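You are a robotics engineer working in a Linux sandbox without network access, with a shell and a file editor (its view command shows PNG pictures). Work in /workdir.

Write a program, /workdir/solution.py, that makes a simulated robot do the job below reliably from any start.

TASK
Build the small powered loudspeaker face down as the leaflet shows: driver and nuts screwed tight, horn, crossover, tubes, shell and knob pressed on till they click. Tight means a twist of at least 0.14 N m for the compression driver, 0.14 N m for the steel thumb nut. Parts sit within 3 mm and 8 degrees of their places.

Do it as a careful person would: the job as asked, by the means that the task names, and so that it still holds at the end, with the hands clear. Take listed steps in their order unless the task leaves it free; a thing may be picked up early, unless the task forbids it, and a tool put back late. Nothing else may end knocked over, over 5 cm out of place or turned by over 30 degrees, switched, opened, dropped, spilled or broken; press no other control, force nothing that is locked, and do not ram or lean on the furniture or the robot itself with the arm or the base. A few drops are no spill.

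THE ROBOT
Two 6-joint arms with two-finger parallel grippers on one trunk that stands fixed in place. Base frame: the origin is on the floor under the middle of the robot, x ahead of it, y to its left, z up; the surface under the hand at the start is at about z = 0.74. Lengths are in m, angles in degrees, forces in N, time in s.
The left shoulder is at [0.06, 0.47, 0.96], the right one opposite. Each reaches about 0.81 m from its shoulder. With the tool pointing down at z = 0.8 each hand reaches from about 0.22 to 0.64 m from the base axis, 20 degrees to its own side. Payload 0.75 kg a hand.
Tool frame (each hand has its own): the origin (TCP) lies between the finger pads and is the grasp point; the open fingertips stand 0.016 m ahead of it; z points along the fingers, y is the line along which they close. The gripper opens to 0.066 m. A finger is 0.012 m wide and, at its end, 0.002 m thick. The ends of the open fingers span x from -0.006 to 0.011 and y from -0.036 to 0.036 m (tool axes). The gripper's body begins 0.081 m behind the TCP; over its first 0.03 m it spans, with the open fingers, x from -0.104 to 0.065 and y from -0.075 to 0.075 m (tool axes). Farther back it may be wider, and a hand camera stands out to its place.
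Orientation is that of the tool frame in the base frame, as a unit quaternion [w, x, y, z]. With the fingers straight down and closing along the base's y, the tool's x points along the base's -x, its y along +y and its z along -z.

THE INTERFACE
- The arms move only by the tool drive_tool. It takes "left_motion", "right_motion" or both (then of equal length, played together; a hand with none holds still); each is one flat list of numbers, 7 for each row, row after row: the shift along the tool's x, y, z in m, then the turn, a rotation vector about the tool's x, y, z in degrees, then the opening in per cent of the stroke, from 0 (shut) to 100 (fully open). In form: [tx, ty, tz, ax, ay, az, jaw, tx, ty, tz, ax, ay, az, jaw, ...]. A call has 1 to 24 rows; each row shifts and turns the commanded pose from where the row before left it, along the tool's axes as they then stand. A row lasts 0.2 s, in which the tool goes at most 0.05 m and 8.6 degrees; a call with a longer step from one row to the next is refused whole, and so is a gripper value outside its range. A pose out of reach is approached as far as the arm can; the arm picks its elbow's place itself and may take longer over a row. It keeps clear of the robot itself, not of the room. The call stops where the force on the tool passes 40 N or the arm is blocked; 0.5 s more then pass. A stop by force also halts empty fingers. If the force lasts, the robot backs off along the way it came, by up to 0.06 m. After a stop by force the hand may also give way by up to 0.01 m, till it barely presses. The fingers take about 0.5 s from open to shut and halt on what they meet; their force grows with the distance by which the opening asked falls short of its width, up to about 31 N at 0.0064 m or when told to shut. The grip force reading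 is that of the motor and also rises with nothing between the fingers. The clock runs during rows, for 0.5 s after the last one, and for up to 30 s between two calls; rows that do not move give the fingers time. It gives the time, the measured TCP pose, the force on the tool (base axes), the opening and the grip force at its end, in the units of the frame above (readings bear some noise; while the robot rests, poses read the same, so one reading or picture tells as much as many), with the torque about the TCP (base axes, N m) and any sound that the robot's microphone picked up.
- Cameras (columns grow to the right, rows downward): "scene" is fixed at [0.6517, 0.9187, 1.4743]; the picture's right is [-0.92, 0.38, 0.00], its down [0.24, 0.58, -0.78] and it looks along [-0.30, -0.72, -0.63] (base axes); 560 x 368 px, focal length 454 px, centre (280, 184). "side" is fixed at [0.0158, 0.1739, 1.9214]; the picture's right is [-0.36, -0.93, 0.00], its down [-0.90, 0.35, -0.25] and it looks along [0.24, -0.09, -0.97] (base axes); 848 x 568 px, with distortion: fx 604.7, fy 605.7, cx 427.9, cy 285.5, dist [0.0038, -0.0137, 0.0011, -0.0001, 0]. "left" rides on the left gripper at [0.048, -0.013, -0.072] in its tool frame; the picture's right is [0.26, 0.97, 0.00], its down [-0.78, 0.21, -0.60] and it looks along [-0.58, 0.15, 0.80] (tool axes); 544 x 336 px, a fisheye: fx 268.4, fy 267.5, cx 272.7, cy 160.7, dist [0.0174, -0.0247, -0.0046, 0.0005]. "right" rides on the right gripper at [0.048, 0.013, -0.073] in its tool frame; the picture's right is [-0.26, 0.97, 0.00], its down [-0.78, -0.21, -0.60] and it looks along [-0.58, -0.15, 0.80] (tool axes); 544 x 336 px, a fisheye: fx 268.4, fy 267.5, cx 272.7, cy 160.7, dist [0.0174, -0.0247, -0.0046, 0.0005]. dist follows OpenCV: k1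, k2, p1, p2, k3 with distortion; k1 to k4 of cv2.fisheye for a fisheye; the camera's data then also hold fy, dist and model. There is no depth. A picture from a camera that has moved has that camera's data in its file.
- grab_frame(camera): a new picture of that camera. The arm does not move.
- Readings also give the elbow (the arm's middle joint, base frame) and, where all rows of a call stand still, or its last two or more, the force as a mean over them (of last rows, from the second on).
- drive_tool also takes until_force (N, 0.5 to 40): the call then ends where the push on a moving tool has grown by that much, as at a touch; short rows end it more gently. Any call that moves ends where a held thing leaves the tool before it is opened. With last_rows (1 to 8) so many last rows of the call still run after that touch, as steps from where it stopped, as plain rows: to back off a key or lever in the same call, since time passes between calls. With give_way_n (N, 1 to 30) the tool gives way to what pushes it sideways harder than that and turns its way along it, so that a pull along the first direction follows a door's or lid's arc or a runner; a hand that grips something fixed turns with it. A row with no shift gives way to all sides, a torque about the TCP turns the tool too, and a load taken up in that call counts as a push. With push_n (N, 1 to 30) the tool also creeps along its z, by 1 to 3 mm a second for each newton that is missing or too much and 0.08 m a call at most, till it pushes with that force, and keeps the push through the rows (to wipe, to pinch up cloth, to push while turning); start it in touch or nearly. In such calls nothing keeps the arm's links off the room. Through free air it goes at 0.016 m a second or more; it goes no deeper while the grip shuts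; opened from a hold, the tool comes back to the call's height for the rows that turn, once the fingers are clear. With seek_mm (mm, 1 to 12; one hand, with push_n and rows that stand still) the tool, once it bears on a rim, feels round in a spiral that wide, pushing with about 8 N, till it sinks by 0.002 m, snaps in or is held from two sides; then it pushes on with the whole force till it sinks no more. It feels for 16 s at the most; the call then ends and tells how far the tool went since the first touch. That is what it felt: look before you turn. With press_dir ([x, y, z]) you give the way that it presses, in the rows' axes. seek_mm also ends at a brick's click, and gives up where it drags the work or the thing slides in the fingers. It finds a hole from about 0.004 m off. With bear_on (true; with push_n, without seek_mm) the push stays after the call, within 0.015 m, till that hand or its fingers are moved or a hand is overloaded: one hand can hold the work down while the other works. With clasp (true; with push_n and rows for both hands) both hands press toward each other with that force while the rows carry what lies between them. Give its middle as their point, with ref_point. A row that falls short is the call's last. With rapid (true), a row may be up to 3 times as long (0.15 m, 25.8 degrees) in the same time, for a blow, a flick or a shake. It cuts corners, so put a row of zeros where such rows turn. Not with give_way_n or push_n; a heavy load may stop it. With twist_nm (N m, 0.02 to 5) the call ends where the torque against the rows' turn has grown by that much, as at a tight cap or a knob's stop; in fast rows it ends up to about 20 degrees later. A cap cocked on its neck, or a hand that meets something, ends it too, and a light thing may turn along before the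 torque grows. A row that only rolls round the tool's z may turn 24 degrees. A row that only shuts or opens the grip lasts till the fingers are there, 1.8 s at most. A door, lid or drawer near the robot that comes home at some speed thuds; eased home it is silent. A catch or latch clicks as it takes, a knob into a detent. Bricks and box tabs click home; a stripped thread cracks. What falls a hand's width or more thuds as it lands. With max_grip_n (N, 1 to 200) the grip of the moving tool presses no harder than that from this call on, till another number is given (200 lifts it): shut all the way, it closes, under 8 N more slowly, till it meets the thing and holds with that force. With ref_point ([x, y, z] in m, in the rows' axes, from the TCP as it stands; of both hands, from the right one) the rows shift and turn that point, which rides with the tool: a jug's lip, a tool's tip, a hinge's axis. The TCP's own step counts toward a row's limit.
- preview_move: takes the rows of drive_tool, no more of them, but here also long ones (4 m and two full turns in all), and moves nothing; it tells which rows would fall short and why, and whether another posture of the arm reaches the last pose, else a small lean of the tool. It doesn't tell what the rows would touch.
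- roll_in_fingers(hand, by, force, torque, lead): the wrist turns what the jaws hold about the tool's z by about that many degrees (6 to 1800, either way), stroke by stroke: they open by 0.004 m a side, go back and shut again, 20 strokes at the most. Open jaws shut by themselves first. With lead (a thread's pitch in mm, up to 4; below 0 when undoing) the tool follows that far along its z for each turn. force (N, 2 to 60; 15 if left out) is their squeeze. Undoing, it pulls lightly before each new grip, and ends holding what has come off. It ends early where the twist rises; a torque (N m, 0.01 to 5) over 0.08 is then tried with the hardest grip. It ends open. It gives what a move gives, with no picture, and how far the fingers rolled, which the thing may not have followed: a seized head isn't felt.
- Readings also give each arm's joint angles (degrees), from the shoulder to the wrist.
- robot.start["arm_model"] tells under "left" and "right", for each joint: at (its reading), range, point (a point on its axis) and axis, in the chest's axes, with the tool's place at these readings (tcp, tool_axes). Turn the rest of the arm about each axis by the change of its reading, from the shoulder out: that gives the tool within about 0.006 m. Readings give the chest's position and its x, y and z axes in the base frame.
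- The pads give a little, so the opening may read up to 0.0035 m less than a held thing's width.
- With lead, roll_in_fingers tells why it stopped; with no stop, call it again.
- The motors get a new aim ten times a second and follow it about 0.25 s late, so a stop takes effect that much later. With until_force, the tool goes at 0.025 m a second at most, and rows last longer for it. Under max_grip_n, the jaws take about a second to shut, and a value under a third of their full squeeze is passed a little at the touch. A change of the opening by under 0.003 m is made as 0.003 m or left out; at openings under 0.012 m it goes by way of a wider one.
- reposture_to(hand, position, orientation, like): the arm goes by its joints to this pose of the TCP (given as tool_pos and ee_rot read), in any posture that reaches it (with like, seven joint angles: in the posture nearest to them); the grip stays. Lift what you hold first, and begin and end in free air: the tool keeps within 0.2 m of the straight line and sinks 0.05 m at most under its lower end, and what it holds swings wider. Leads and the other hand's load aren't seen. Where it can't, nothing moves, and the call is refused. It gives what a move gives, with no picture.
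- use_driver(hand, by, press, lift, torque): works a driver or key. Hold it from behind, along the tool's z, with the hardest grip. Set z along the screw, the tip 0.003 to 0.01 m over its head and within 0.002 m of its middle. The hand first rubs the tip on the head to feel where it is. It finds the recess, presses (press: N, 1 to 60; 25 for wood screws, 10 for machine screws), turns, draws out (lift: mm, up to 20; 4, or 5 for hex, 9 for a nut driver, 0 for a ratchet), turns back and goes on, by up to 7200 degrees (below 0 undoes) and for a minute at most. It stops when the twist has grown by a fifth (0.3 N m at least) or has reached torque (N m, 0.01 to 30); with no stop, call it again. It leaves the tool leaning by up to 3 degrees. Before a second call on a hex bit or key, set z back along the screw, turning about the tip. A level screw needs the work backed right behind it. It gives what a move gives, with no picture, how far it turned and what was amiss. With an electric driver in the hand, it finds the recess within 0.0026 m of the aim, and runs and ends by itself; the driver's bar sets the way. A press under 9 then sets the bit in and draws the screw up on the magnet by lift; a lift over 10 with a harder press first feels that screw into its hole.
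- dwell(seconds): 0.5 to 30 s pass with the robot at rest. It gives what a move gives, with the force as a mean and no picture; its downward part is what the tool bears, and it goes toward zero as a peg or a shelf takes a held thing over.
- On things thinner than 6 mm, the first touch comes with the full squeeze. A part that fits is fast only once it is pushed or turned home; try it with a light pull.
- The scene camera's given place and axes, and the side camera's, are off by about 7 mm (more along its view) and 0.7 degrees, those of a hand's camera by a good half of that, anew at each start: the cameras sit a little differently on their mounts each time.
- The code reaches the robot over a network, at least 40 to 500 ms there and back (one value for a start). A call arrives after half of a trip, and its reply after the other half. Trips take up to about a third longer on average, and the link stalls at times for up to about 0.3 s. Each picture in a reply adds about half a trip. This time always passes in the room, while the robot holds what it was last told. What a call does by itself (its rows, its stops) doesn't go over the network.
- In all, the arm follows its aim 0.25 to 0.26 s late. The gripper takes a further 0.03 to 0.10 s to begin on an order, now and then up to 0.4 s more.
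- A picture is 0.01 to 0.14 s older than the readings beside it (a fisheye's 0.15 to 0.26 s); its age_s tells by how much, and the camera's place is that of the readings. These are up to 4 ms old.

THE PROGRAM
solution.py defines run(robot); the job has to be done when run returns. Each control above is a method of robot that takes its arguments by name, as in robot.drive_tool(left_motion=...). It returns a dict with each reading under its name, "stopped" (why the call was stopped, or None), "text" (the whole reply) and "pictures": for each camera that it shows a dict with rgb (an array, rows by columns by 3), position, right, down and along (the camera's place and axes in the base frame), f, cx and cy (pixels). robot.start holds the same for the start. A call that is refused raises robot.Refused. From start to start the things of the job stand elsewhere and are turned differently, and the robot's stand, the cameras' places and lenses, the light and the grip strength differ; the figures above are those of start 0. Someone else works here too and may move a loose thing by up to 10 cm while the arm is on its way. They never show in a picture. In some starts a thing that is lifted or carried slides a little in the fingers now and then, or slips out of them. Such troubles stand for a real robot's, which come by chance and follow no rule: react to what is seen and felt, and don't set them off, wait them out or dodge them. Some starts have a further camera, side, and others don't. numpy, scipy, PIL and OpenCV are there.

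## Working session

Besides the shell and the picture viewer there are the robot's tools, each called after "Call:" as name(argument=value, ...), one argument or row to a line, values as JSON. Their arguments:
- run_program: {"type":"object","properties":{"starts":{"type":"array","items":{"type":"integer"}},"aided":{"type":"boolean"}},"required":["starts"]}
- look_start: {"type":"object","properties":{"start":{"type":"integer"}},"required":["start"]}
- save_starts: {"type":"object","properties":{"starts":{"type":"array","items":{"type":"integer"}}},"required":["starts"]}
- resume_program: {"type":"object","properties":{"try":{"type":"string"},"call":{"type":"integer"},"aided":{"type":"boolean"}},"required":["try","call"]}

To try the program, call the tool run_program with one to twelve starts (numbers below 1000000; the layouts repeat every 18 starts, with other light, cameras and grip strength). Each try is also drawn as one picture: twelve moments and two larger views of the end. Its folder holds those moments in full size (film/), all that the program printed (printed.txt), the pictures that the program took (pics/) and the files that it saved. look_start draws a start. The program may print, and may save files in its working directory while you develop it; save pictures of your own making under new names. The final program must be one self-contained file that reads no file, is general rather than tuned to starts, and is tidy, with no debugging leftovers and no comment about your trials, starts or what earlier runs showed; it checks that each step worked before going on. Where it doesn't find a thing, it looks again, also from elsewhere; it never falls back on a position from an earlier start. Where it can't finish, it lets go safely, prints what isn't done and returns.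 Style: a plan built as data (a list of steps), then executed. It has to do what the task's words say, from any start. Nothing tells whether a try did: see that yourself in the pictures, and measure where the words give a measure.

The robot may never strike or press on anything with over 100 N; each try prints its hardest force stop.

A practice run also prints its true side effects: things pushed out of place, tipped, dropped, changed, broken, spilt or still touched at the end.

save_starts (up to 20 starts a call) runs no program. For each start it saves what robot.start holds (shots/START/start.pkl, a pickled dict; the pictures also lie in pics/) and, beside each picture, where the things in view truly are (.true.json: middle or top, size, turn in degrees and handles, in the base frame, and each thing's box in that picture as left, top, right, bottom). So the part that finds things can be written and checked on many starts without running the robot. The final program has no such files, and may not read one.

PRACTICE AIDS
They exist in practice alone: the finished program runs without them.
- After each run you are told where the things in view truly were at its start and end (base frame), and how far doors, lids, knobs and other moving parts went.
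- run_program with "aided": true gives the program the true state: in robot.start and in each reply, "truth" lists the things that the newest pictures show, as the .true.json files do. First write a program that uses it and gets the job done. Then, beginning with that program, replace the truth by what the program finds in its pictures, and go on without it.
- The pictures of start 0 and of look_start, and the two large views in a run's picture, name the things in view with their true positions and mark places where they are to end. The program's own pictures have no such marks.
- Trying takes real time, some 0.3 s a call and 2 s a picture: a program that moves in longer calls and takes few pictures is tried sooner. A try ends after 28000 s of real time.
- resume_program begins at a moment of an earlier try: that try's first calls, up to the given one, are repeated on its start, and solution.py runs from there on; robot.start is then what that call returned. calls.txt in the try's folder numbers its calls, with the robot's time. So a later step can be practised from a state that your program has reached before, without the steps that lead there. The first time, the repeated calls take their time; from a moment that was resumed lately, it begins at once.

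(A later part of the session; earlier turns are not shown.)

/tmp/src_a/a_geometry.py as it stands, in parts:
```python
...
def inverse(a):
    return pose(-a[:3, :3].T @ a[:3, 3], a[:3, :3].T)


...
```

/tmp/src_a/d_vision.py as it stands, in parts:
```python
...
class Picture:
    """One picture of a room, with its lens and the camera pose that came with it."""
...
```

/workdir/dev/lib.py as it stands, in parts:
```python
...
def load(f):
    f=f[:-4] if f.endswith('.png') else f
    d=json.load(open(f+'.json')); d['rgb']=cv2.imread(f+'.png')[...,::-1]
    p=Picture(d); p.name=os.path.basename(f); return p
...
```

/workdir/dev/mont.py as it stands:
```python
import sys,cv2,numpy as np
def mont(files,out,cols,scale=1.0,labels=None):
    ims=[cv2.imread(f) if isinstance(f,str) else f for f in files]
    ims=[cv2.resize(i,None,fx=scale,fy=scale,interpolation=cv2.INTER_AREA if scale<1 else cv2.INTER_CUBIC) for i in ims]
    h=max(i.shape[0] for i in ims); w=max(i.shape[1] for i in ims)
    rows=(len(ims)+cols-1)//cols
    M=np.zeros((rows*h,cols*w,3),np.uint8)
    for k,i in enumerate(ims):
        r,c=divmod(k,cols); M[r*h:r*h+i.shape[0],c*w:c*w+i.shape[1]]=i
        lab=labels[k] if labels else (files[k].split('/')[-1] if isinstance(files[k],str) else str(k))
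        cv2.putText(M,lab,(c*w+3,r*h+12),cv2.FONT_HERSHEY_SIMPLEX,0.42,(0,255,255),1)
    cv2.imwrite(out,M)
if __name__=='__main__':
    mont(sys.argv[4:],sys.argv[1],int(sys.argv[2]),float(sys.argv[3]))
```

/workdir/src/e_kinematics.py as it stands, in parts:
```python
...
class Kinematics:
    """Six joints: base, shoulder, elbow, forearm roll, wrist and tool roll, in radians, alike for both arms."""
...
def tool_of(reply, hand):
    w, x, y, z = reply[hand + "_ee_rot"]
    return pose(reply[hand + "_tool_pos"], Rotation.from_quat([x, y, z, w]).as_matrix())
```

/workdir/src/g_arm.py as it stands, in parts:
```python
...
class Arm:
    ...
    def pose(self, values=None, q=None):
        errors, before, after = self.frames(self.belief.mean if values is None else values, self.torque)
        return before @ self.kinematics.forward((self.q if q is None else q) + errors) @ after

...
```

View /workdir/runs/037_start186/film.png

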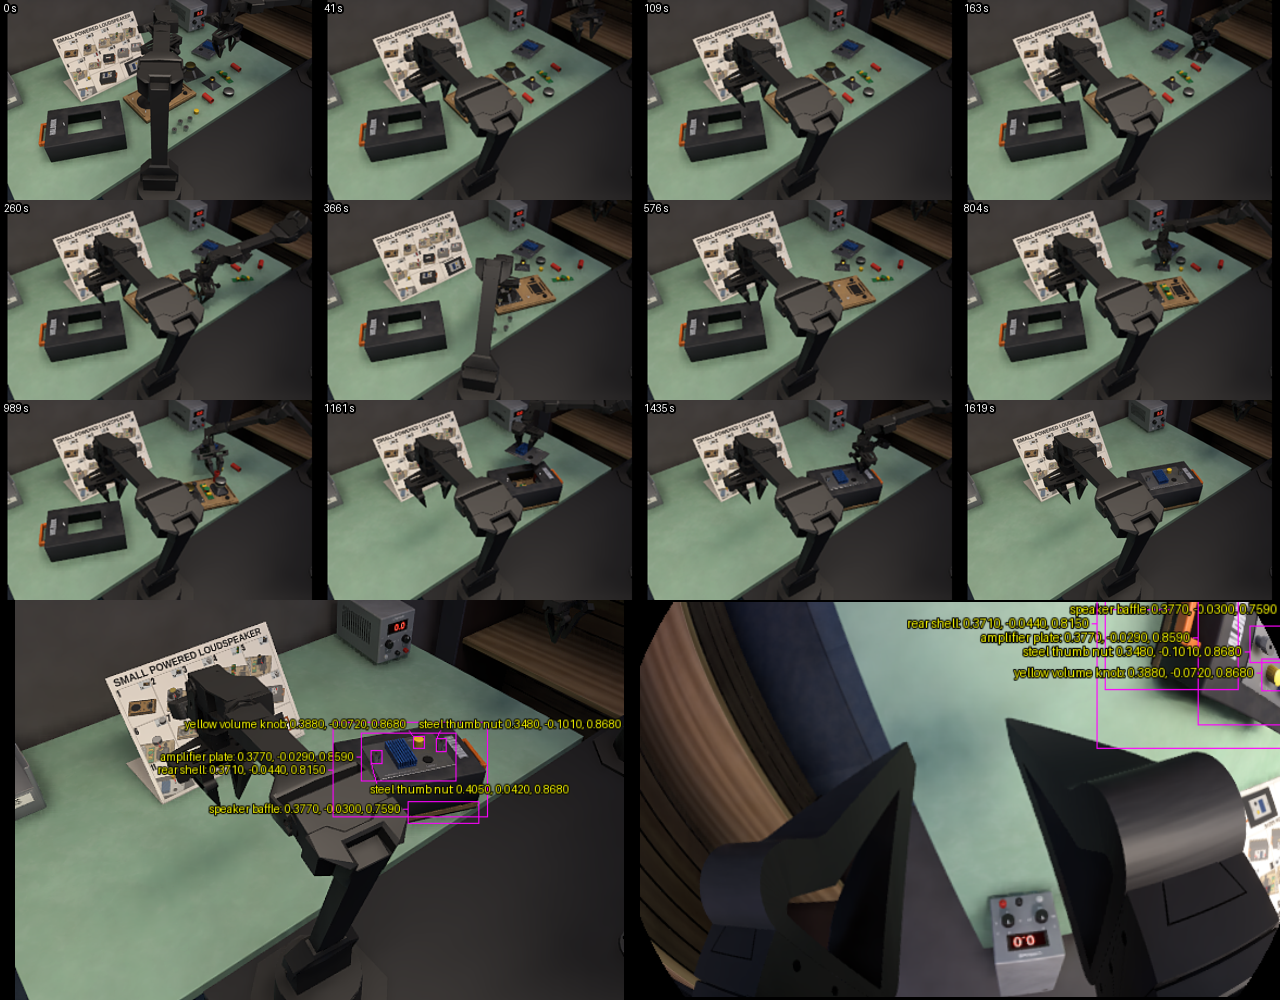

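Call:
run_program(
  starts=[188,189,190,191,192,193,194,195],
)

```text
start 188: the program ran to its end; ended at 1772 s after 1012 calls; force stops 0; side effects: none; picture: runs/038_start188/film.png
truly, at the start (base frame, m): speaker baffle middle [0.421, 0.038, 0.759], turned -85.0 degrees; woofer middle [0.523, -0.196, 0.768], turned -83.0 degrees; amplifier plate middle [0.579, -0.429, 0.756], turned -178.0 degrees; tweeter horn middle [0.371, -0.174, 0.762], turned 83.0 degrees; compression driver middle [0.278, -0.223, 0.754], turned -90.0 degrees; crossover board middle [0.337, -0.469, 0.75], turned -53.0 degrees; red port tube middle [0.376, -0.27, 0.753], turned -17.0 degrees; red port tube middle [0.253, -0.337, 0.753], turned -144.0 degrees; rear shell middle [0.472, 0.475, 0.795], turned 72.0 degrees; steel thumb nut middle [0.412, 0.246, 0.751], turned 126.0 degrees; steel thumb nut middle [0.275, 0.128, 0.751], turned -107.0 degrees; steel thumb nut middle [0.275, -0.117, 0.751], turned -29.0 degrees; steel thumb nut middle [0.258, -0.024, 0.751], turned 64.0 degrees; yellow volume knob middle [0.244, 0.076, 0.748], turned 172.0 degrees; leaflet middle [0.714, -0.047, 0.873], turned -91.0 degrees
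truly, at the end (base frame, m): speaker baffle middle [0.38, 0.054, 0.759], turned -75.0 degrees; woofer middle [0.362, 0.119, 0.788], turned 15.0 degrees; amplifier plate middle [0.579, -0.429, 0.756], turned -178.0 degrees; tweeter horn middle [0.403, -0.031, 0.783], turned 105.0 degrees; compression driver middle [0.402, -0.157, 0.754], turned 78.0 degrees; crossover board middle [0.386, 0.031, 0.775], turned 106.0 degrees; red port tube middle [0.376, -0.27, 0.753], turned -17.0 degrees; red port tube middle [0.253, -0.337, 0.753], turned -144.0 degrees; rear shell middle [0.472, 0.475, 0.795], turned 72.0 degrees; steel thumb nut middle [0.301, 0.155, 0.775], turned 85.0 degrees; steel thumb nut middle [0.351, 0.243, 0.751], turned -100.0 degrees; steel thumb nut middle [0.275, -0.117, 0.751], turned -29.0 degrees; steel thumb nut middle [0.423, 0.084, 0.775], turned 52.0 degrees; yellow volume knob middle [0.244, 0.076, 0.748], turned 172.0 degrees
truly, parts that move: bench power supply amps knob turns from 0 (shut) to 270 (open) degrees: 0 at the start, 0 to 0 on the way, 0 at the end; bench power supply volts knob turns from 0 (shut) to 270 (open) degrees: 0 at the start, 0 to 0 on the way, 0 at the end; power button slides from 0 (shut) to 2 (open) mm: -0 at the start, -0 to -0 on the way, -0 at the end
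compression driver: the driver is not on its site
compression driver: the driver does not go in
compression driver: the driver does not go in
compression driver: the driver does not go in
compression driver: the driver does not go in
compression driver: the driver does not go in
compression driver: the driver does not go in
compression driver: the driver does not go in
Giving up: the compression driver could not be fitted
Not done: compression driver, first port tube, second port tube, rear shell, amplifier plate, first plate nut, second plate nut, volume knob

start 189: the program ran to its end; ended at 2501 s after 1411 calls; force stops 0; side effects: none; picture: runs/038_start189/film.png
truly, at the start (base frame, m): speaker baffle middle [0.509, 0.124, 0.759], turned -94.0 degrees; woofer middle [0.6, -0.11, 0.768], turned -87.0 degrees; amplifier plate middle [0.648, -0.294, 0.756], turned -142.0 degrees; tweeter horn middle [0.408, -0.087, 0.762], turned -98.0 degrees; compression driver middle [0.34, 0.082, 0.754], turned -120.0 degrees; crossover board middle [0.451, -0.347, 0.75], turned -68.0 degrees; red port tube middle [0.45, -0.243, 0.753], turned -145.0 degrees; red port tube middle [0.359, -0.186, 0.753], turned 28.0 degrees; rear shell middle [0.566, 0.518, 0.795], turned -8.0 degrees; steel thumb nut middle [0.313, -0.096, 0.751], turned 54.0 degrees; steel thumb nut middle [0.378, 0.368, 0.751], turned -150.0 degrees; steel thumb nut middle [0.668, 0.138, 0.751], turned 50.0 degrees; steel thumb nut middle [0.352, 0.159, 0.751], turned 45.0 degrees; yellow volume knob middle [0.355, 0.215, 0.748], turned -123.0 degrees
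truly, at the end (base frame, m): speaker baffle middle [0.373, -0.061, 0.759], turned -91.0 degrees; woofer middle [0.374, 0.007, 0.788], turned 180.0 degrees; amplifier plate middle [0.374, -0.061, 0.859], turned -91.0 degrees; tweeter horn middle [0.372, -0.149, 0.783], turned -91.0 degrees; compression driver middle [0.372, -0.149, 0.81], turned -149.0 degrees; crossover board middle [0.373, -0.085, 0.775], turned -91.0 degrees; red port tube middle [0.308, -0.161, 0.788], turned -165.0 degrees; red port tube middle [0.436, -0.162, 0.788], turned 174.0 degrees; rear shell middle [0.373, -0.076, 0.815], turned -91.0 degrees; steel thumb nut middle [0.372, -0.138, 0.868], turned 101.0 degrees; steel thumb nut middle [0.423, -0.044, 0.775], turned -38.0 degrees; steel thumb nut middle [0.374, 0.016, 0.868], turned 16.0 degrees; steel thumb nut middle [0.325, 0.057, 0.775], turned -63.0 degrees; yellow volume knob middle [0.399, -0.098, 0.868], turned -3.0 degrees
truly, parts that move: bench power supply amps knob turns from 0 (shut) to 270 (open) degrees: 0 at the start, 0 to 0 on the way, 0 at the end; bench power supply volts knob turns from 0 (shut) to 270 (open) degrees: 0 at the start, 0 to 0 on the way, 0 at the end; power button slides from 0 (shut) to 2 (open) mm: -0 at the start, -0 to -0 on the way, -0 at the end
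woofer: the woofer slipped out of the fingers
first woofer nut: the nut slipped out of the fingers
second woofer nut: the hand has no room to turn the nut
first port tube: the tube does not click
second port tube: the tube does not click
amplifier plate: the amplifier slipped out of the fingers
The loudspeaker is built.

start 190: the program ran to its end; ended at 1946 s after 1096 calls; force stops 0; side effects: none; picture: runs/038_start190/film.png
truly, at the start (base frame, m): speaker baffle middle [0.47, 0.097, 0.759], turned -87.0 degrees; woofer middle [0.489, -0.158, 0.768], turned -101.0 degrees; amplifier plate middle [0.498, -0.357, 0.756], turned 133.0 degrees; tweeter horn middle [0.298, -0.143, 0.762], turned -81.0 degrees; compression driver middle [0.323, 0.091, 0.754], turned 85.0 degrees; crossover board middle [0.283, -0.366, 0.75], turned -151.0 degrees; red port tube middle [0.295, -0.058, 0.753], turned -134.0 degrees; red port tube middle [0.267, -0.235, 0.753], turned -76.0 degrees; rear shell middle [0.47, 0.463, 0.795], turned -89.0 degrees; steel thumb nut middle [0.331, 0.165, 0.751], turned 27.0 degrees; steel thumb nut middle [0.275, 0.026, 0.751], turned -6.0 degrees; steel thumb nut middle [0.237, 0.03, 0.751], turned -93.0 degrees; steel thumb nut middle [0.319, 0.229, 0.751], turned 135.0 degrees; yellow volume knob middle [0.263, 0.136, 0.748], turned 157.0 degrees
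truly, at the end (base frame, m): speaker baffle middle [0.408, 0.019, 0.759], turned -65.0 degrees; woofer middle [0.379, 0.082, 0.788], turned 25.0 degrees; amplifier plate middle [0.408, 0.02, 0.859], turned -65.0 degrees; tweeter horn middle [0.444, -0.061, 0.783], turned -66.0 degrees; compression driver middle [0.444, -0.061, 0.81], turned 78.0 degrees; crossover board middle [0.418, -0.003, 0.775], turned 114.0 degrees; red port tube middle [0.508, -0.045, 0.788], turned 40.0 degrees; red port tube middle [0.391, -0.099, 0.788], turned 53.0 degrees; rear shell middle [0.414, 0.005, 0.815], turned -65.0 degrees; steel thumb nut middle [0.313, 0.105, 0.775], turned -47.0 degrees; steel thumb nut middle [0.446, 0.056, 0.775], turned -50.0 degrees; steel thumb nut middle [0.44, -0.051, 0.868], turned 36.0 degrees; steel thumb nut middle [0.376, 0.089, 0.868], turned 104.0 degrees; yellow volume knob middle [0.447, -0.002, 0.868], turned 60.0 degrees
truly, parts that move: bench power supply amps knob turns from 0 (shut) to 270 (open) degrees: 0 at the start, 0 to 0 on the way, 0 at the end; bench power supply volts knob turns from 0 (shut) to 270 (open) degrees: 0 at the start, 0 to 0 on the way, 0 at the end; power button slides from 0 (shut) to 2 (open) mm: -0 at the start, -0 to -0 on the way, -0 at the end
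second port tube: the tube does not click
second plate nut: the hand has no room to turn the nut
The loudspeaker is built.

start 191: the program ran to its end; ended at 2251 s after 1054 calls; force stops 0; side effects: none; picture: runs/038_start191/film.png
truly, at the start (base frame, m): speaker baffle middle [0.445, 0.045, 0.759], turned -100.0 degrees; woofer middle [0.487, -0.248, 0.768], turned 23.0 degrees; amplifier plate middle [0.535, -0.466, 0.756], turned -148.0 degrees; tweeter horn middle [0.343, -0.194, 0.762], turned 19.0 degrees; compression driver middle [0.265, -0.295, 0.754], turned -4.0 degrees; crossover board middle [0.298, -0.433, 0.75], turned 114.0 degrees; red port tube middle [0.275, -0.032, 0.753], turned -105.0 degrees; red port tube middle [0.252, -0.204, 0.753], turned -36.0 degrees; rear shell middle [0.419, 0.396, 0.795], turned -8.0 degrees; steel thumb nut middle [0.237, 0.055, 0.751], turned -35.0 degrees; steel thumb nut middle [0.231, 0.12, 0.751], turned -99.0 degrees; steel thumb nut middle [0.277, 0.131, 0.751], turned -128.0 degrees; steel thumb nut middle [0.369, -0.309, 0.751], turned 44.0 degrees; yellow volume knob middle [0.278, -0.081, 0.748], turned 163.0 degrees
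truly, at the end (base frame, m): speaker baffle middle [0.396, 0.032, 0.759], turned -83.0 degrees; woofer middle [0.387, 0.099, 0.788], turned -173.0 degrees; amplifier plate middle [0.397, 0.033, 0.859], turned -83.0 degrees; tweeter horn middle [0.407, -0.056, 0.783], turned 97.0 degrees; compression driver middle [0.407, -0.056, 0.81], turned -13.0 degrees; crossover board middle [0.399, 0.008, 0.775], turned -83.0 degrees; red port tube middle [0.345, -0.076, 0.788], turned 55.0 degrees; red port tube middle [0.472, -0.06, 0.788], turned -158.0 degrees; rear shell middle [0.398, 0.017, 0.815], turned -83.0 degrees; steel thumb nut middle [0.386, 0.108, 0.868], turned 142.0 degrees; steel thumb nut middle [0.332, 0.143, 0.775], turned -7.0 degrees; steel thumb nut middle [0.443, 0.056, 0.775], turned 49.0 degrees; steel thumb nut middle [0.405, -0.045, 0.868], turned 50.0 degrees; yellow volume knob middle [0.427, 0.0, 0.868], turned -161.0 degrees
truly, parts that move: bench power supply amps knob turns from 0 (shut) to 270 (open) degrees: 0 at the start, 0 to 0 on the way, 0 at the end; bench power supply volts knob turns from 0 (shut) to 270 (open) degrees: 0 at the start, 0 to 0 on the way, 0 at the end; power button slides from 0 (shut) to 2 (open) mm: -0 at the start, -0 to -0 on the way, -0 at the end
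first port tube: the tube does not click
The loudspeaker is built.

start 192: the program ran to its end; ended at 1848 s after 1055 calls; force stops 0; side effects: none; picture: runs/038_start192/film.png
truly, at the start (base frame, m): speaker baffle middle [0.493, 0.087, 0.759], turned -92.0 degrees; woofer middle [0.565, -0.149, 0.768], turned -97.0 degrees; amplifier plate middle [0.596, -0.344, 0.756], turned -54.0 degrees; tweeter horn middle [0.361, -0.138, 0.762], turned 62.0 degrees; compression driver middle [0.298, -0.257, 0.754], turned 83.0 degrees; crossover board middle [0.393, -0.342, 0.75], turned -66.0 degrees; red port tube middle [0.309, -0.015, 0.753], turned -141.0 degrees; red port tube middle [0.279, -0.15, 0.753], turned 0.0 degrees; rear shell middle [0.466, 0.442, 0.795], turned -13.0 degrees; steel thumb nut middle [0.453, 0.28, 0.751], turned 7.0 degrees; steel thumb nut middle [0.299, 0.045, 0.751], turned 65.0 degrees; steel thumb nut middle [0.326, 0.148, 0.751], turned 48.0 degrees; steel thumb nut middle [0.35, 0.055, 0.751], turned -93.0 degrees; yellow volume knob middle [0.345, 0.23, 0.748], turned -12.0 degrees
truly, at the end (base frame, m): speaker baffle middle [0.345, 0.072, 0.759], turned -82.0 degrees; woofer middle [0.337, 0.139, 0.788], turned 8.0 degrees; amplifier plate middle [0.346, 0.073, 0.859], turned -82.0 degrees; tweeter horn middle [0.356, -0.015, 0.783], turned 97.0 degrees; compression driver middle [0.356, -0.015, 0.81], turned 80.0 degrees; red port tube middle [0.295, -0.035, 0.788], turned -26.0 degrees; red port tube middle [0.421, -0.019, 0.788], turned -156.0 degrees; rear shell middle [0.347, 0.057, 0.815], turned -82.0 degrees; steel thumb nut middle [0.355, -0.004, 0.868], turned 17.0 degrees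; steel thumb nut middle [0.28, 0.183, 0.775], turned 31.0 degrees; steel thumb nut middle [0.335, 0.148, 0.868], turned 130.0 degrees; steel thumb nut middle [0.392, 0.096, 0.775], turned 122.0 degrees; yellow volume knob middle [0.376, 0.041, 0.868], turned -154.0 degrees
truly, parts that move: bench power supply amps knob turns from 0 (shut) to 270 (open) degrees: 0 at the start, 0 to 0 on the way, 0 at the end; bench power supply volts knob turns from 0 (shut) to 270 (open) degrees: 0 at the start, 0 to 0 on the way, 0 at the end; power button slides from 0 (shut) to 2 (open) mm: -0 at the start, -0 to -0 on the way, -0 at the end
first port tube: the tube does not click
The loudspeaker is built.

start 193: the program ran to its end; ended at 2029 s after 975 calls; force stops 0; side effects: none; picture: runs/038_start193/film.png
truly, at the start (base frame, m): speaker baffle middle [0.44, 0.08, 0.759], turned -90.0 degrees; woofer middle [0.503, -0.142, 0.768], turned -88.0 degrees; amplifier plate middle [0.485, -0.388, 0.756], turned -76.0 degrees; tweeter horn middle [0.373, -0.167, 0.762], turned -131.0 degrees; compression driver middle [0.302, -0.296, 0.754], turned -55.0 degrees; crossover board middle [0.222, -0.288, 0.75], turned -8.0 degrees; red port tube middle [0.238, 0.015, 0.753], turned 100.0 degrees; red port tube middle [0.346, -0.421, 0.753], turned 109.0 degrees; rear shell middle [0.356, 0.409, 0.795], turned -89.0 degrees; steel thumb nut middle [0.27, 0.122, 0.751], turned -104.0 degrees; steel thumb nut middle [0.305, 0.209, 0.751], turned -52.0 degrees; steel thumb nut middle [0.233, 0.079, 0.751], turned -54.0 degrees; steel thumb nut middle [0.303, -0.011, 0.751], turned -90.0 degrees; yellow volume knob middle [0.288, -0.163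, 0.748], turned -96.0 degrees; leaflet middle [0.72, 0.101, 0.873], turned -79.0 degrees
truly, at the end (base frame, m): speaker baffle middle [0.402, -0.109, 0.759], turned -95.0 degrees; woofer middle [0.408, -0.041, 0.788], turned -4.0 degrees; amplifier plate middle [0.402, -0.108, 0.859], turned -95.0 degrees; tweeter horn middle [0.395, -0.196, 0.783], turned -95.0 degrees; compression driver middle [0.395, -0.196, 0.81], turned -29.0 degrees; crossover board middle [0.4, -0.133, 0.775], turned -95.0 degrees; red port tube middle [0.33, -0.203, 0.788], turned 26.0 degrees; red port tube middle [0.458, -0.213, 0.788], turned -109.0 degrees; rear shell middle [0.401, -0.124, 0.815], turned -94.0 degrees; steel thumb nut middle [0.362, 0.013, 0.775], turned -136.0 degrees; steel thumb nut middle [0.408, -0.032, 0.868], turned 73.0 degrees; steel thumb nut middle [0.396, -0.185, 0.868], turned 135.0 degrees; steel thumb nut middle [0.453, -0.095, 0.775], turned -147.0 degrees; yellow volume knob middle [0.425, -0.146, 0.868], turned 14.0 degrees
truly, parts that move: bench power supply amps knob turns from 0 (shut) to 270 (open) degrees: 0 at the start, 0 to 0 on the way, 0 at the end; bench power supply volts knob turns from 0 (shut) to 270 (open) degrees: 0 at the start, 0 to 0 on the way, 0 at the end; power button slides from 0 (shut) to 2 (open) mm: -0 at the start, -0 to -0 on the way, -0 at the end
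horn: the horn is not where it was
The loudspeaker is built.

start 194: the program ran to its end; ended at 1904 s after 1083 calls; force stops 0; side effects: none; picture: runs/038_start194/film.png
truly, at the start (base frame, m): speaker baffle middle [0.48, 0.071, 0.759], turned -92.0 degrees; woofer middle [0.569, -0.16, 0.768], turned -96.0 degrees; amplifier plate middle [0.588, -0.4, 0.756], turned -127.0 degrees; tweeter horn middle [0.378, -0.227, 0.762], turned -105.0 degrees; compression driver middle [0.434, -0.393, 0.754], turned 23.0 degrees; crossover board middle [0.329, -0.414, 0.75], turned 39.0 degrees; red port tube middle [0.335, -0.033, 0.753], turned -32.0 degrees; red port tube middle [0.261, -0.028, 0.753], turned 122.0 degrees; rear shell middle [0.462, 0.418, 0.795], turned 141.0 degrees; steel thumb nut middle [0.333, 0.053, 0.751], turned -96.0 degrees; steel thumb nut middle [0.354, -0.118, 0.751], turned 79.0 degrees; steel thumb nut middle [0.304, 0.131, 0.751], turned 40.0 degrees; steel thumb nut middle [0.397, -0.321, 0.751], turned 82.0 degrees; yellow volume knob middle [0.445, -0.114, 0.748], turned -67.0 degrees
truly, at the end (base frame, m): speaker baffle middle [0.362, 0.063, 0.759], turned -82.0 degrees; woofer middle [0.351, 0.13, 0.788], turned -82.0 degrees; amplifier plate middle [0.362, 0.064, 0.859], turned -82.0 degrees; tweeter horn middle [0.374, -0.024, 0.783], turned -82.0 degrees; compression driver middle [0.374, -0.024, 0.81], turned 63.0 degrees; crossover board middle [0.365, 0.039, 0.775], turned -82.0 degrees; red port tube middle [0.439, -0.027, 0.788], turned -156.0 degrees; red port tube middle [0.313, -0.045, 0.788], turned 157.0 degrees; rear shell middle [0.364, 0.048, 0.815], turned -82.0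 degrees; steel thumb nut middle [0.351, 0.139, 0.868], turned 116.0 degrees; steel thumb nut middle [0.372, -0.013, 0.868], turned -8.0 degrees; steel thumb nut middle [0.295, 0.173, 0.775], turned -24.0 degrees; steel thumb nut middle [0.409, 0.088, 0.775], turned -123.0 degrees; yellow volume knob middle [0.393, 0.032, 0.868], turned -120.0 degrees
truly, parts that move: bench power supply amps knob turns from 0 (shut) to 270 (open) degrees: 0 at the start, 0 to 0 on the way, 0 at the end; bench power supply volts knob turns from 0 (shut) to 270 (open) degrees: 0 at the start, 0 to 0 on the way, 0 at the end; power button slides from 0 (shut) to 2 (open) mm: -0 at the start, -0 to -0 on the way, -0 at the end
horn: the horn is not where it was
first port tube: the tube does not click
The loudspeaker is built.

start 195: the program ran to its end; ended at 2031 s after 1075 calls; force stops 0; side effects: none; picture: runs/038_start195/film.png
truly, at the start (base frame, m): speaker baffle middle [0.44, 0.08, 0.759], turned -90.0 degrees; woofer middle [0.511, -0.161, 0.768], turned -90.0 degrees; amplifier plate middle [0.574, -0.369, 0.756], turned -90.0 degrees; tweeter horn middle [0.328, -0.149, 0.762], turned -39.0 degrees; compression driver middle [0.363, -0.306, 0.754], turned -2.0 degrees; crossover board middle [0.301, -0.275, 0.75], turned 179.0 degrees; red port tube middle [0.276, 0.162, 0.753], turned -148.0 degrees; red port tube middle [0.413, -0.412, 0.753], turned 75.0 degrees; rear shell middle [0.403, 0.47, 0.795], turned 55.0 degrees; steel thumb nut middle [0.234, 0.039, 0.751], turned 77.0 degrees; steel thumb nut middle [0.284, 0.091, 0.751], turned 79.0 degrees; steel thumb nut middle [0.29, -0.031, 0.751], turned -137.0 degrees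; steel thumb nut middle [0.246, -0.264, 0.751], turned 92.0 degrees; yellow volume knob middle [0.225, -0.122, 0.748], turned -18.0 degrees; leaflet middle [0.73, -0.007, 0.873], turned -91.0 degrees
truly, at the end (base frame, m): speaker baffle middle [0.37, -0.051, 0.759], turned -103.0 degrees; woofer middle [0.386, 0.016, 0.788], turned 167.0 degrees; amplifier plate middle [0.37, -0.05, 0.859], turned -103.0 degrees; tweeter horn middle [0.35, -0.136, 0.783], turned -103.0 degrees; compression driver middle [0.35, -0.136, 0.81], turned 15.0 degrees; crossover board middle [0.364, -0.074, 0.775], turned 77.0 degrees; red port tube middle [0.409, -0.162, 0.788], turned -25.0 degrees; red port tube middle [0.285, -0.134, 0.788], turned -87.0 degrees; rear shell middle [0.366, -0.065, 0.815], turned -103.0 degrees; steel thumb nut middle [0.387, 0.024, 0.868], turned 169.0 degrees; steel thumb nut middle [0.347, 0.076, 0.775], turned -31.0 degrees; steel thumb nut middle [0.352, -0.126, 0.868], turned 122.0 degrees; steel thumb nut middle [0.422, -0.044, 0.775], turned -65.0 degrees; yellow volume knob middle [0.388, -0.091, 0.868], turned -121.0 degrees
truly, parts that move: bench power supply amps knob turns from 0 (shut) to 270 (open) degrees: 0 at the start, 0 to 0 on the way, 0 at the end; bench power supply volts knob turns from 0 (shut) to 270 (open) degrees: 0 at the start, 0 to 0 on the way, 0 at the end; power button slides from 0 (shut) to 2 (open) mm: -0 at the start, -0 to -0 on the way, -0 at the end
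first port tube: the tube does not click
The loudspeaker is built.
```

```bash
cd /workdir; cat src/k_plan.py; grep -n -A12 '"driver"\|"horn"' src/c_parts.py | head -60; ls runs/038_start188/pics/*.png | wc -l; cat > /tmp/t4.py <<'EOF'
import sys; sys.path.insert(0,'/workdir/dev')
from harness import *
st=pickle.load(open('/workdir/runs/034_start164/start.pkl','rb'))
K={h:Kinematics(st['arm_model'][h],np.array(st['chest position'])) for h in('left','right')}
M={h:inverse(tool_of(st,h))@Picture(st['pictures'][h]).read for h in K}
fs=[f for f in glob.glob('/workdir/runs/038_start188/pics/*.png') if f.endswith('_left.png') or f.endswith('_right.png')]
for f in sorted(fs,key=lambda f:int(os.path.basename(f).split('_')[0])):
    n=int(os.path.basename(f).split('_')[0])
    if not 380<n<620: continue
    h=f.split('_')[-1][:-4]; d=json.load(open(f[:-4]+'.json'))
    R=np.array([d['right'],d['down'],d['along']]).T; T=pose(d['position'],R)@inverse(M[h])
    print(n,h[0],np.round(T[:3,3]*1e3).astype(int),np.round(T[:3,2],2),end=' | ')
EOF
python3 /tmp/t4.py
```

```text
# ---------------------------------------------------------------- the plan

@dataclass(frozen=True)
class Thread:
    """A screwed joint: the twist asked for in N m, its length in mm and about how many turns that takes."""
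    twist: float
    length: float
    turns: float


@dataclass(frozen=True)
class Click:
    """A pressed joint: it is pushed in the grip if that can do it, else with the fingertips round these points."""
    points: tuple
    rim: float = 0.0
    in_grip: bool = True


@dataclass(frozen=True)
class Step:
    """A part goes to a site on another part, in mm; it first meets that part when it is rise above the site."""
    name: str
    kind: str
    base: str
    site: tuple
    rise: float
    thread: Thread = None
    click: Click = None

    def local(self):
        return pose(np.array(self.site) * MM)

    def nominal(self):
        """The site in the baffle's frame."""
        below = [step for step in PLAN if step.kind == self.base]
        return below[0].nominal() @ self.local() if below else self.local()


NUT_THREAD = Thread(twist=0.14, length=5.3, turns=6.2)
TUBE_CLICK = Click(((0, 0, 55),), rim=12)
PLAN = [
    Step("woofer", "woofer", "baffle", (-68, 0, 20), 18),
    Step("first woofer nut", "nut", "baffle", (-118, -50, 24), 14, NUT_THREAD),
    Step("second woofer nut", "nut", "baffle", (-18, 50, 24), 14, NUT_THREAD),
    Step("crossover", "crossover", "baffle", (24, 0, 25.2), 8.3, click=Click(((0, 0, 20),))),
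    Step("horn", "horn", "baffle", (88, 0, 20), 7, click=Click(((0, 0, 45),), rim=10)),
    Step("compression driver", "driver", "horn", (0, 0, 36), 9, Thread(twist=0.14, length=4, turns=3)),
    Step("first port tube", "tube", "baffle", (100, 64, 20), 7, click=TUBE_CLICK),
    Step("second port tube", "tube", "baffle", (100, -64, 20), 7, click=TUBE_CLICK),
    Step("rear shell", "shell", "baffle", (0, 0, 20), 8, click=Click(((-72, 20, 93), (72, -20, 93)), in_grip=False)),
    Step("amplifier plate", "amplifier", "shell", (0, 0, 82), 17),
    Step("first plate nut", "nut", "shell", (-77, 0, 97), 13, NUT_THREAD),
    Step("second plate nut", "nut", "shell", (77, 0, 97), 13, NUT_THREAD),
    Step("volume knob", "knob", "amplifier", (36.3, 26.3, 16.3), 9.5, click=Click(((0, 0, 17),))),
]
71:    "baffle": baffle_shape(), "woofer": woofer_shape(), "amplifier": amplifier_shape(), "horn": horn_shape(),
72-    "crossover": crossover_shape(), "shell": shell_shape(),
73:    "driver": Shape().cone("steel", 0, 0, 24.4, 0, 11.6).cone("grey", 0, 0, 26, 11.6, 22.8).cone(
74-        "steel", 0, 0, 24.7, 22.8, 28),
75-    "nut": Shape().cone("steel", 0, 0, 7.5, 0, 12).cone("steel", 0, 0, 10.5, 12, 22).spot("bore", 0, 0, 2.6, 22),
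76-    "knob": Shape().cone("yellow", 0, 0, 11, 0, 17).spot("bore", 0, 0, 3.3, 0),
77-    "tube": Shape().cone("red", 0, 0, 13.3, 0, 55).spot("black", 0, 0, 10.9, 0).spot("black", 0, 0, 10.7, 55),
78-}
79-FINGER_TIP = [(-19.6, 5, -35), (18.5, 5, -35), (18.5, 24.1, -35), (-19.6, 24.1, -35),
80-              (-1.6, 0.1, 16), (8.5, 0.1, 16), (8.5, 1.7, 16), (-1.6, 1.7, 16)]
81-FINGER_ROOT = [(-32, 8, -66), (30, 8, -66), (30, 40, -66), (-32, 40, -66), *FINGER_TIP[:4]]
82-FINGER = Shape().hull("finger", FINGER_TIP, BOX_EDGES[4:]).hull("finger", FINGER_ROOT, [])
83-MIRROR = np.diag([1.0, -1.0, 1.0, 1.0])
359
381 r [ 345 -459  830] [-0.1  -0.09 -0.99] | 383 r [ 343 -464  790] [-0.09 -0.09 -0.99] | 388 r [ 337 -466  783] [-0.09 -0.09 -0.99] | 391 r [382  27 817] [ 0.09  0.07 -0.99] | 393 r [382  25 806] [ 0.1   0.07 -0.99] | 395 r [383  25 798] [ 0.1   0.07 -0.99] | 398 r [386  30 794] [ 0.11  0.09 -0.99] | 401 r [384  27 802] [ 0.1   0.08 -0.99] | 403 r [382  23 806] [ 0.1   0.08 -0.99] | 405 r [384  27 797] [ 0.11  0.08 -0.99] | 408 r [382  24 805] [ 0.1   0.08 -0.99] | 410 r [382  25 797] [ 0.11  0.09 -0.99] | 413 r [385  29 793] [ 0.11  0.09 -0.99] | 416 r [384  28 799] [ 0.11  0.09 -0.99] | 418 r [384  27 808] [ 0.11  0.09 -0.99] | 420 r [383  26 794] [ 0.11  0.08 -0.99] | 422 r [385  27 808] [ 0.11  0.08 -0.99] | 424 r [384  26 794] [ 0.11  0.08 -0.99] | 426 r [384  28 809] [ 0.11  0.09 -0.99] | 428 r [384  27 792] [ 0.11  0.08 -0.99] | 431 r [385  28 787] [ 0.11  0.08 -0.99] | 447 r [378  23 833] [ 0.11  0.09 -0.99] | 450 r [ 371 -172  849] [-0.03  0.01 -1.  ] | 452 r [ 373 -172  809] [-0.02  0.02 -1.  ] | 458 r [ 373 -172  802] [-0.03  0.01 -1.  ] | 460 r [406 -31 826] [-0.02  0.02 -1.  ] | 462 r [405 -28 818] [-0.03  0.01 -1.  ] | 464 r [403 -27 808] [-0.02  0.01 -1.  ]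 | 466 r [404 -27 819] [-0.03  0.01 -1.  ] | 468 r [405 -29 808] [-0.02  0.01 -1.  ] | 471 r [404 -28 800] [-0.02  0.01 -1.  ] | 481 r [403 -29 843] [-0.02  0.01 -1.  ] | 484 r [ 276 -218  833] [-0.02  0.02 -1.  ] | 486 r [ 281 -225  794] [-0.02  0.01 -1.  ] | 490 r [ 279 -222  786] [-0.02  0.01 -1.  ] | 492 r [406 -30 857] [-0.03  0.02 -1.  ] | 494 r [403 -31 842] [-0.03  0.02 -1.  ] | 496 r [405 -31 833] [-0.03  0.02 -1.  ] | 499 r [404 -31 825] [-0.03  0.02 -1.  ] | 506 r [405 -29 876] [-0.03  0.04 -1.  ] | 508 r [374 -27 894] [ 0.14 -0.04 -0.99] | 510 r [420 -45 896] [-0.27  0.27 -0.93] | 513 r [353 -64 877] [ 0.42  0.24 -0.88] | 517 r [327 -41 979] [ 0.14  0.05 -0.99] | 519 r [417 -49 956] [-0.2   0.32 -0.93] | 522 l [361  25 913] [ 0.19 -0.26 -0.95] | 525 r [373 -41 956] [-0.03  0.02 -1.  ] | 528 l [373   7 932] [ 0.12 -0.1  -0.99] | 530 l [415  40 912] [ 0.19 -0.03 -0.98] | 534 r [418 -25 886] [ 0.22  0.25 -0.94] | 537 l [308 142 974] [-0.14  0.06 -0.99] | 539 l [260 181 907] [ 0.18 -0.05 -0.98] | 542 r [309 -35 973] [-0.21  0.02 -0.98] | 544 r [261 -79 907] [ 0.13  0.09 -0.99] | 546 r [434   8 851] [ 0.45  0.15 -0.88] | 548 r [450   8 815] [ 0.45  0.15 -0.88] | 552 r [464  13 813] [ 0.44  0.14 -0.89] | 554 r [400 -34 855] [ 0.16  0.2  -0.97] | 557 r [402 -35 844] [ 0.16  0.19 -0.97] | 559 r [403 -32 837] [ 0.17  0.2  -0.96] | 561 r [402 -34 846] [ 0.17  0.2  -0.97] | 563 r [401 -36 834] [ 0.16  0.19 -0.97] | 565 r [402 -34 846] [ 0.17  0.2  -0.97] | 567 r [400 -35 833] [ 0.16  0.19 -0.97] | 569 r [401 -33 846] [ 0.17  0.19 -0.97] | 571 r [401 -35 834] [ 0.17  0.19 -0.97] | 574 r [403 -33 833] [ 0.17  0.2  -0.96] | 577 r [403 -33 841] [ 0.17  0.2  -0.97] | 579 r [404 -34 846] [ 0.08  0.15 -0.99] | 581 r [402 -32 835] [ 0.07  0.15 -0.99] | 583 r [406 -31 847] [ 0.08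  0.15 -0.99] | 585 r [403 -33 835] [ 0.07  0.15 -0.99] | 587 r [407 -29 850] [ 0.08  0.16 -0.98] | 589 r [402 -34 835] [ 0.07  0.15 -0.99] | 591 r [404 -33 845] [ 0.07  0.14 -0.99] | 593 r [404 -33 836] [ 0.07  0.15 -0.99] | 597 r [406 -31 834] [ 0.09  0.16 -0.98] | 600 r [406 -31 843] [ 0.08  0.15 -0.99] | 602 r [405 -33 846] [ 0.08  0.14 -0.99] | 604 r [404 -32 835] [ 0.07  0.15 -0.99] | 607 r [406 -31 834] [ 0.09  0.16 -0.98] | 610 r [404 -33 841] [ 0.08  0.15 -0.99] | 612 r [404 -33 872] [ 0.08  0.15 -0.99] | 614 r [ 401 -159  793] [ 0.11  0.12 -0.99] | 619 r [ 397 -165  813] [ 0.12  0.13 -0.98] | 
```

View /workdir/runs/038_start188/film.png

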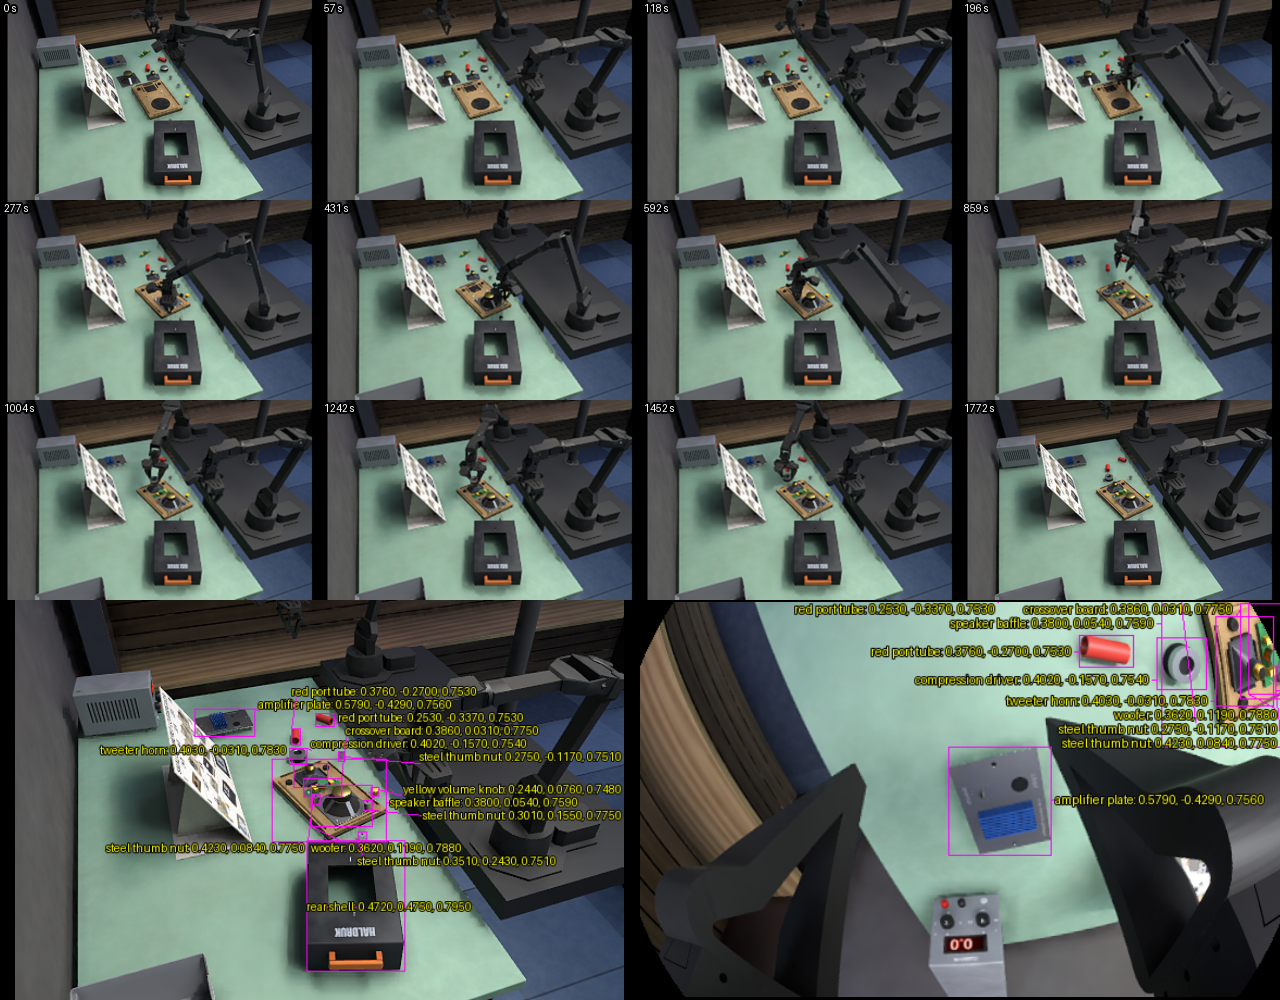

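```bash
cd /workdir; P=runs/038_start188/pics; python3 dev/mont.py /tmp/m1.png 3 0.9 $P/484_right.png $P/492_right.png $P/496_right.png $P/499_right.png $P/506_right.png $P/508_right.png $P/510_right.png $P/513_right.png $P/530_left.png $P/534_right.png $P/546_right.png $P/554_right.png; grep -n "" runs/038_start188/calls.txt | sed -n '470,500p' | cut -d: -f2- | tr '\n' ';'
```

```text
470 869.8 s grab_frame;471 874.0 s drive_tool;472 878.0 s drive_tool;473 878.2 s grab_frame;474 882.5 s drive_tool;475 886.3 s drive_tool;476 886.5 s grab_frame;477 890.7 s drive_tool;478 894.9 s drive_tool;479 895.2 s grab_frame;480 899.9 s drive_tool;481 900.2 s grab_frame;482 904.5 s drive_tool;483 908.5 s drive_tool;484 908.7 s grab_frame;485 915.9 s drive_tool;486 919.1 s drive_tool;487 919.3 s grab_frame;488 922.7 s drive_tool;489 922.9 s grab_frame;490 926.6 s drive_tool;491 930.4 s drive_tool;492 930.6 s grab_frame;493 933.5 s drive_tool;494 933.8 s grab_frame;495 938.1 s drive_tool;496 938.3 s grab_frame;497 940.4 s drive_tool;498 940.6 s grab_frame;499 943.0 s drive_tool;500 944.6 s drive_tool;
```

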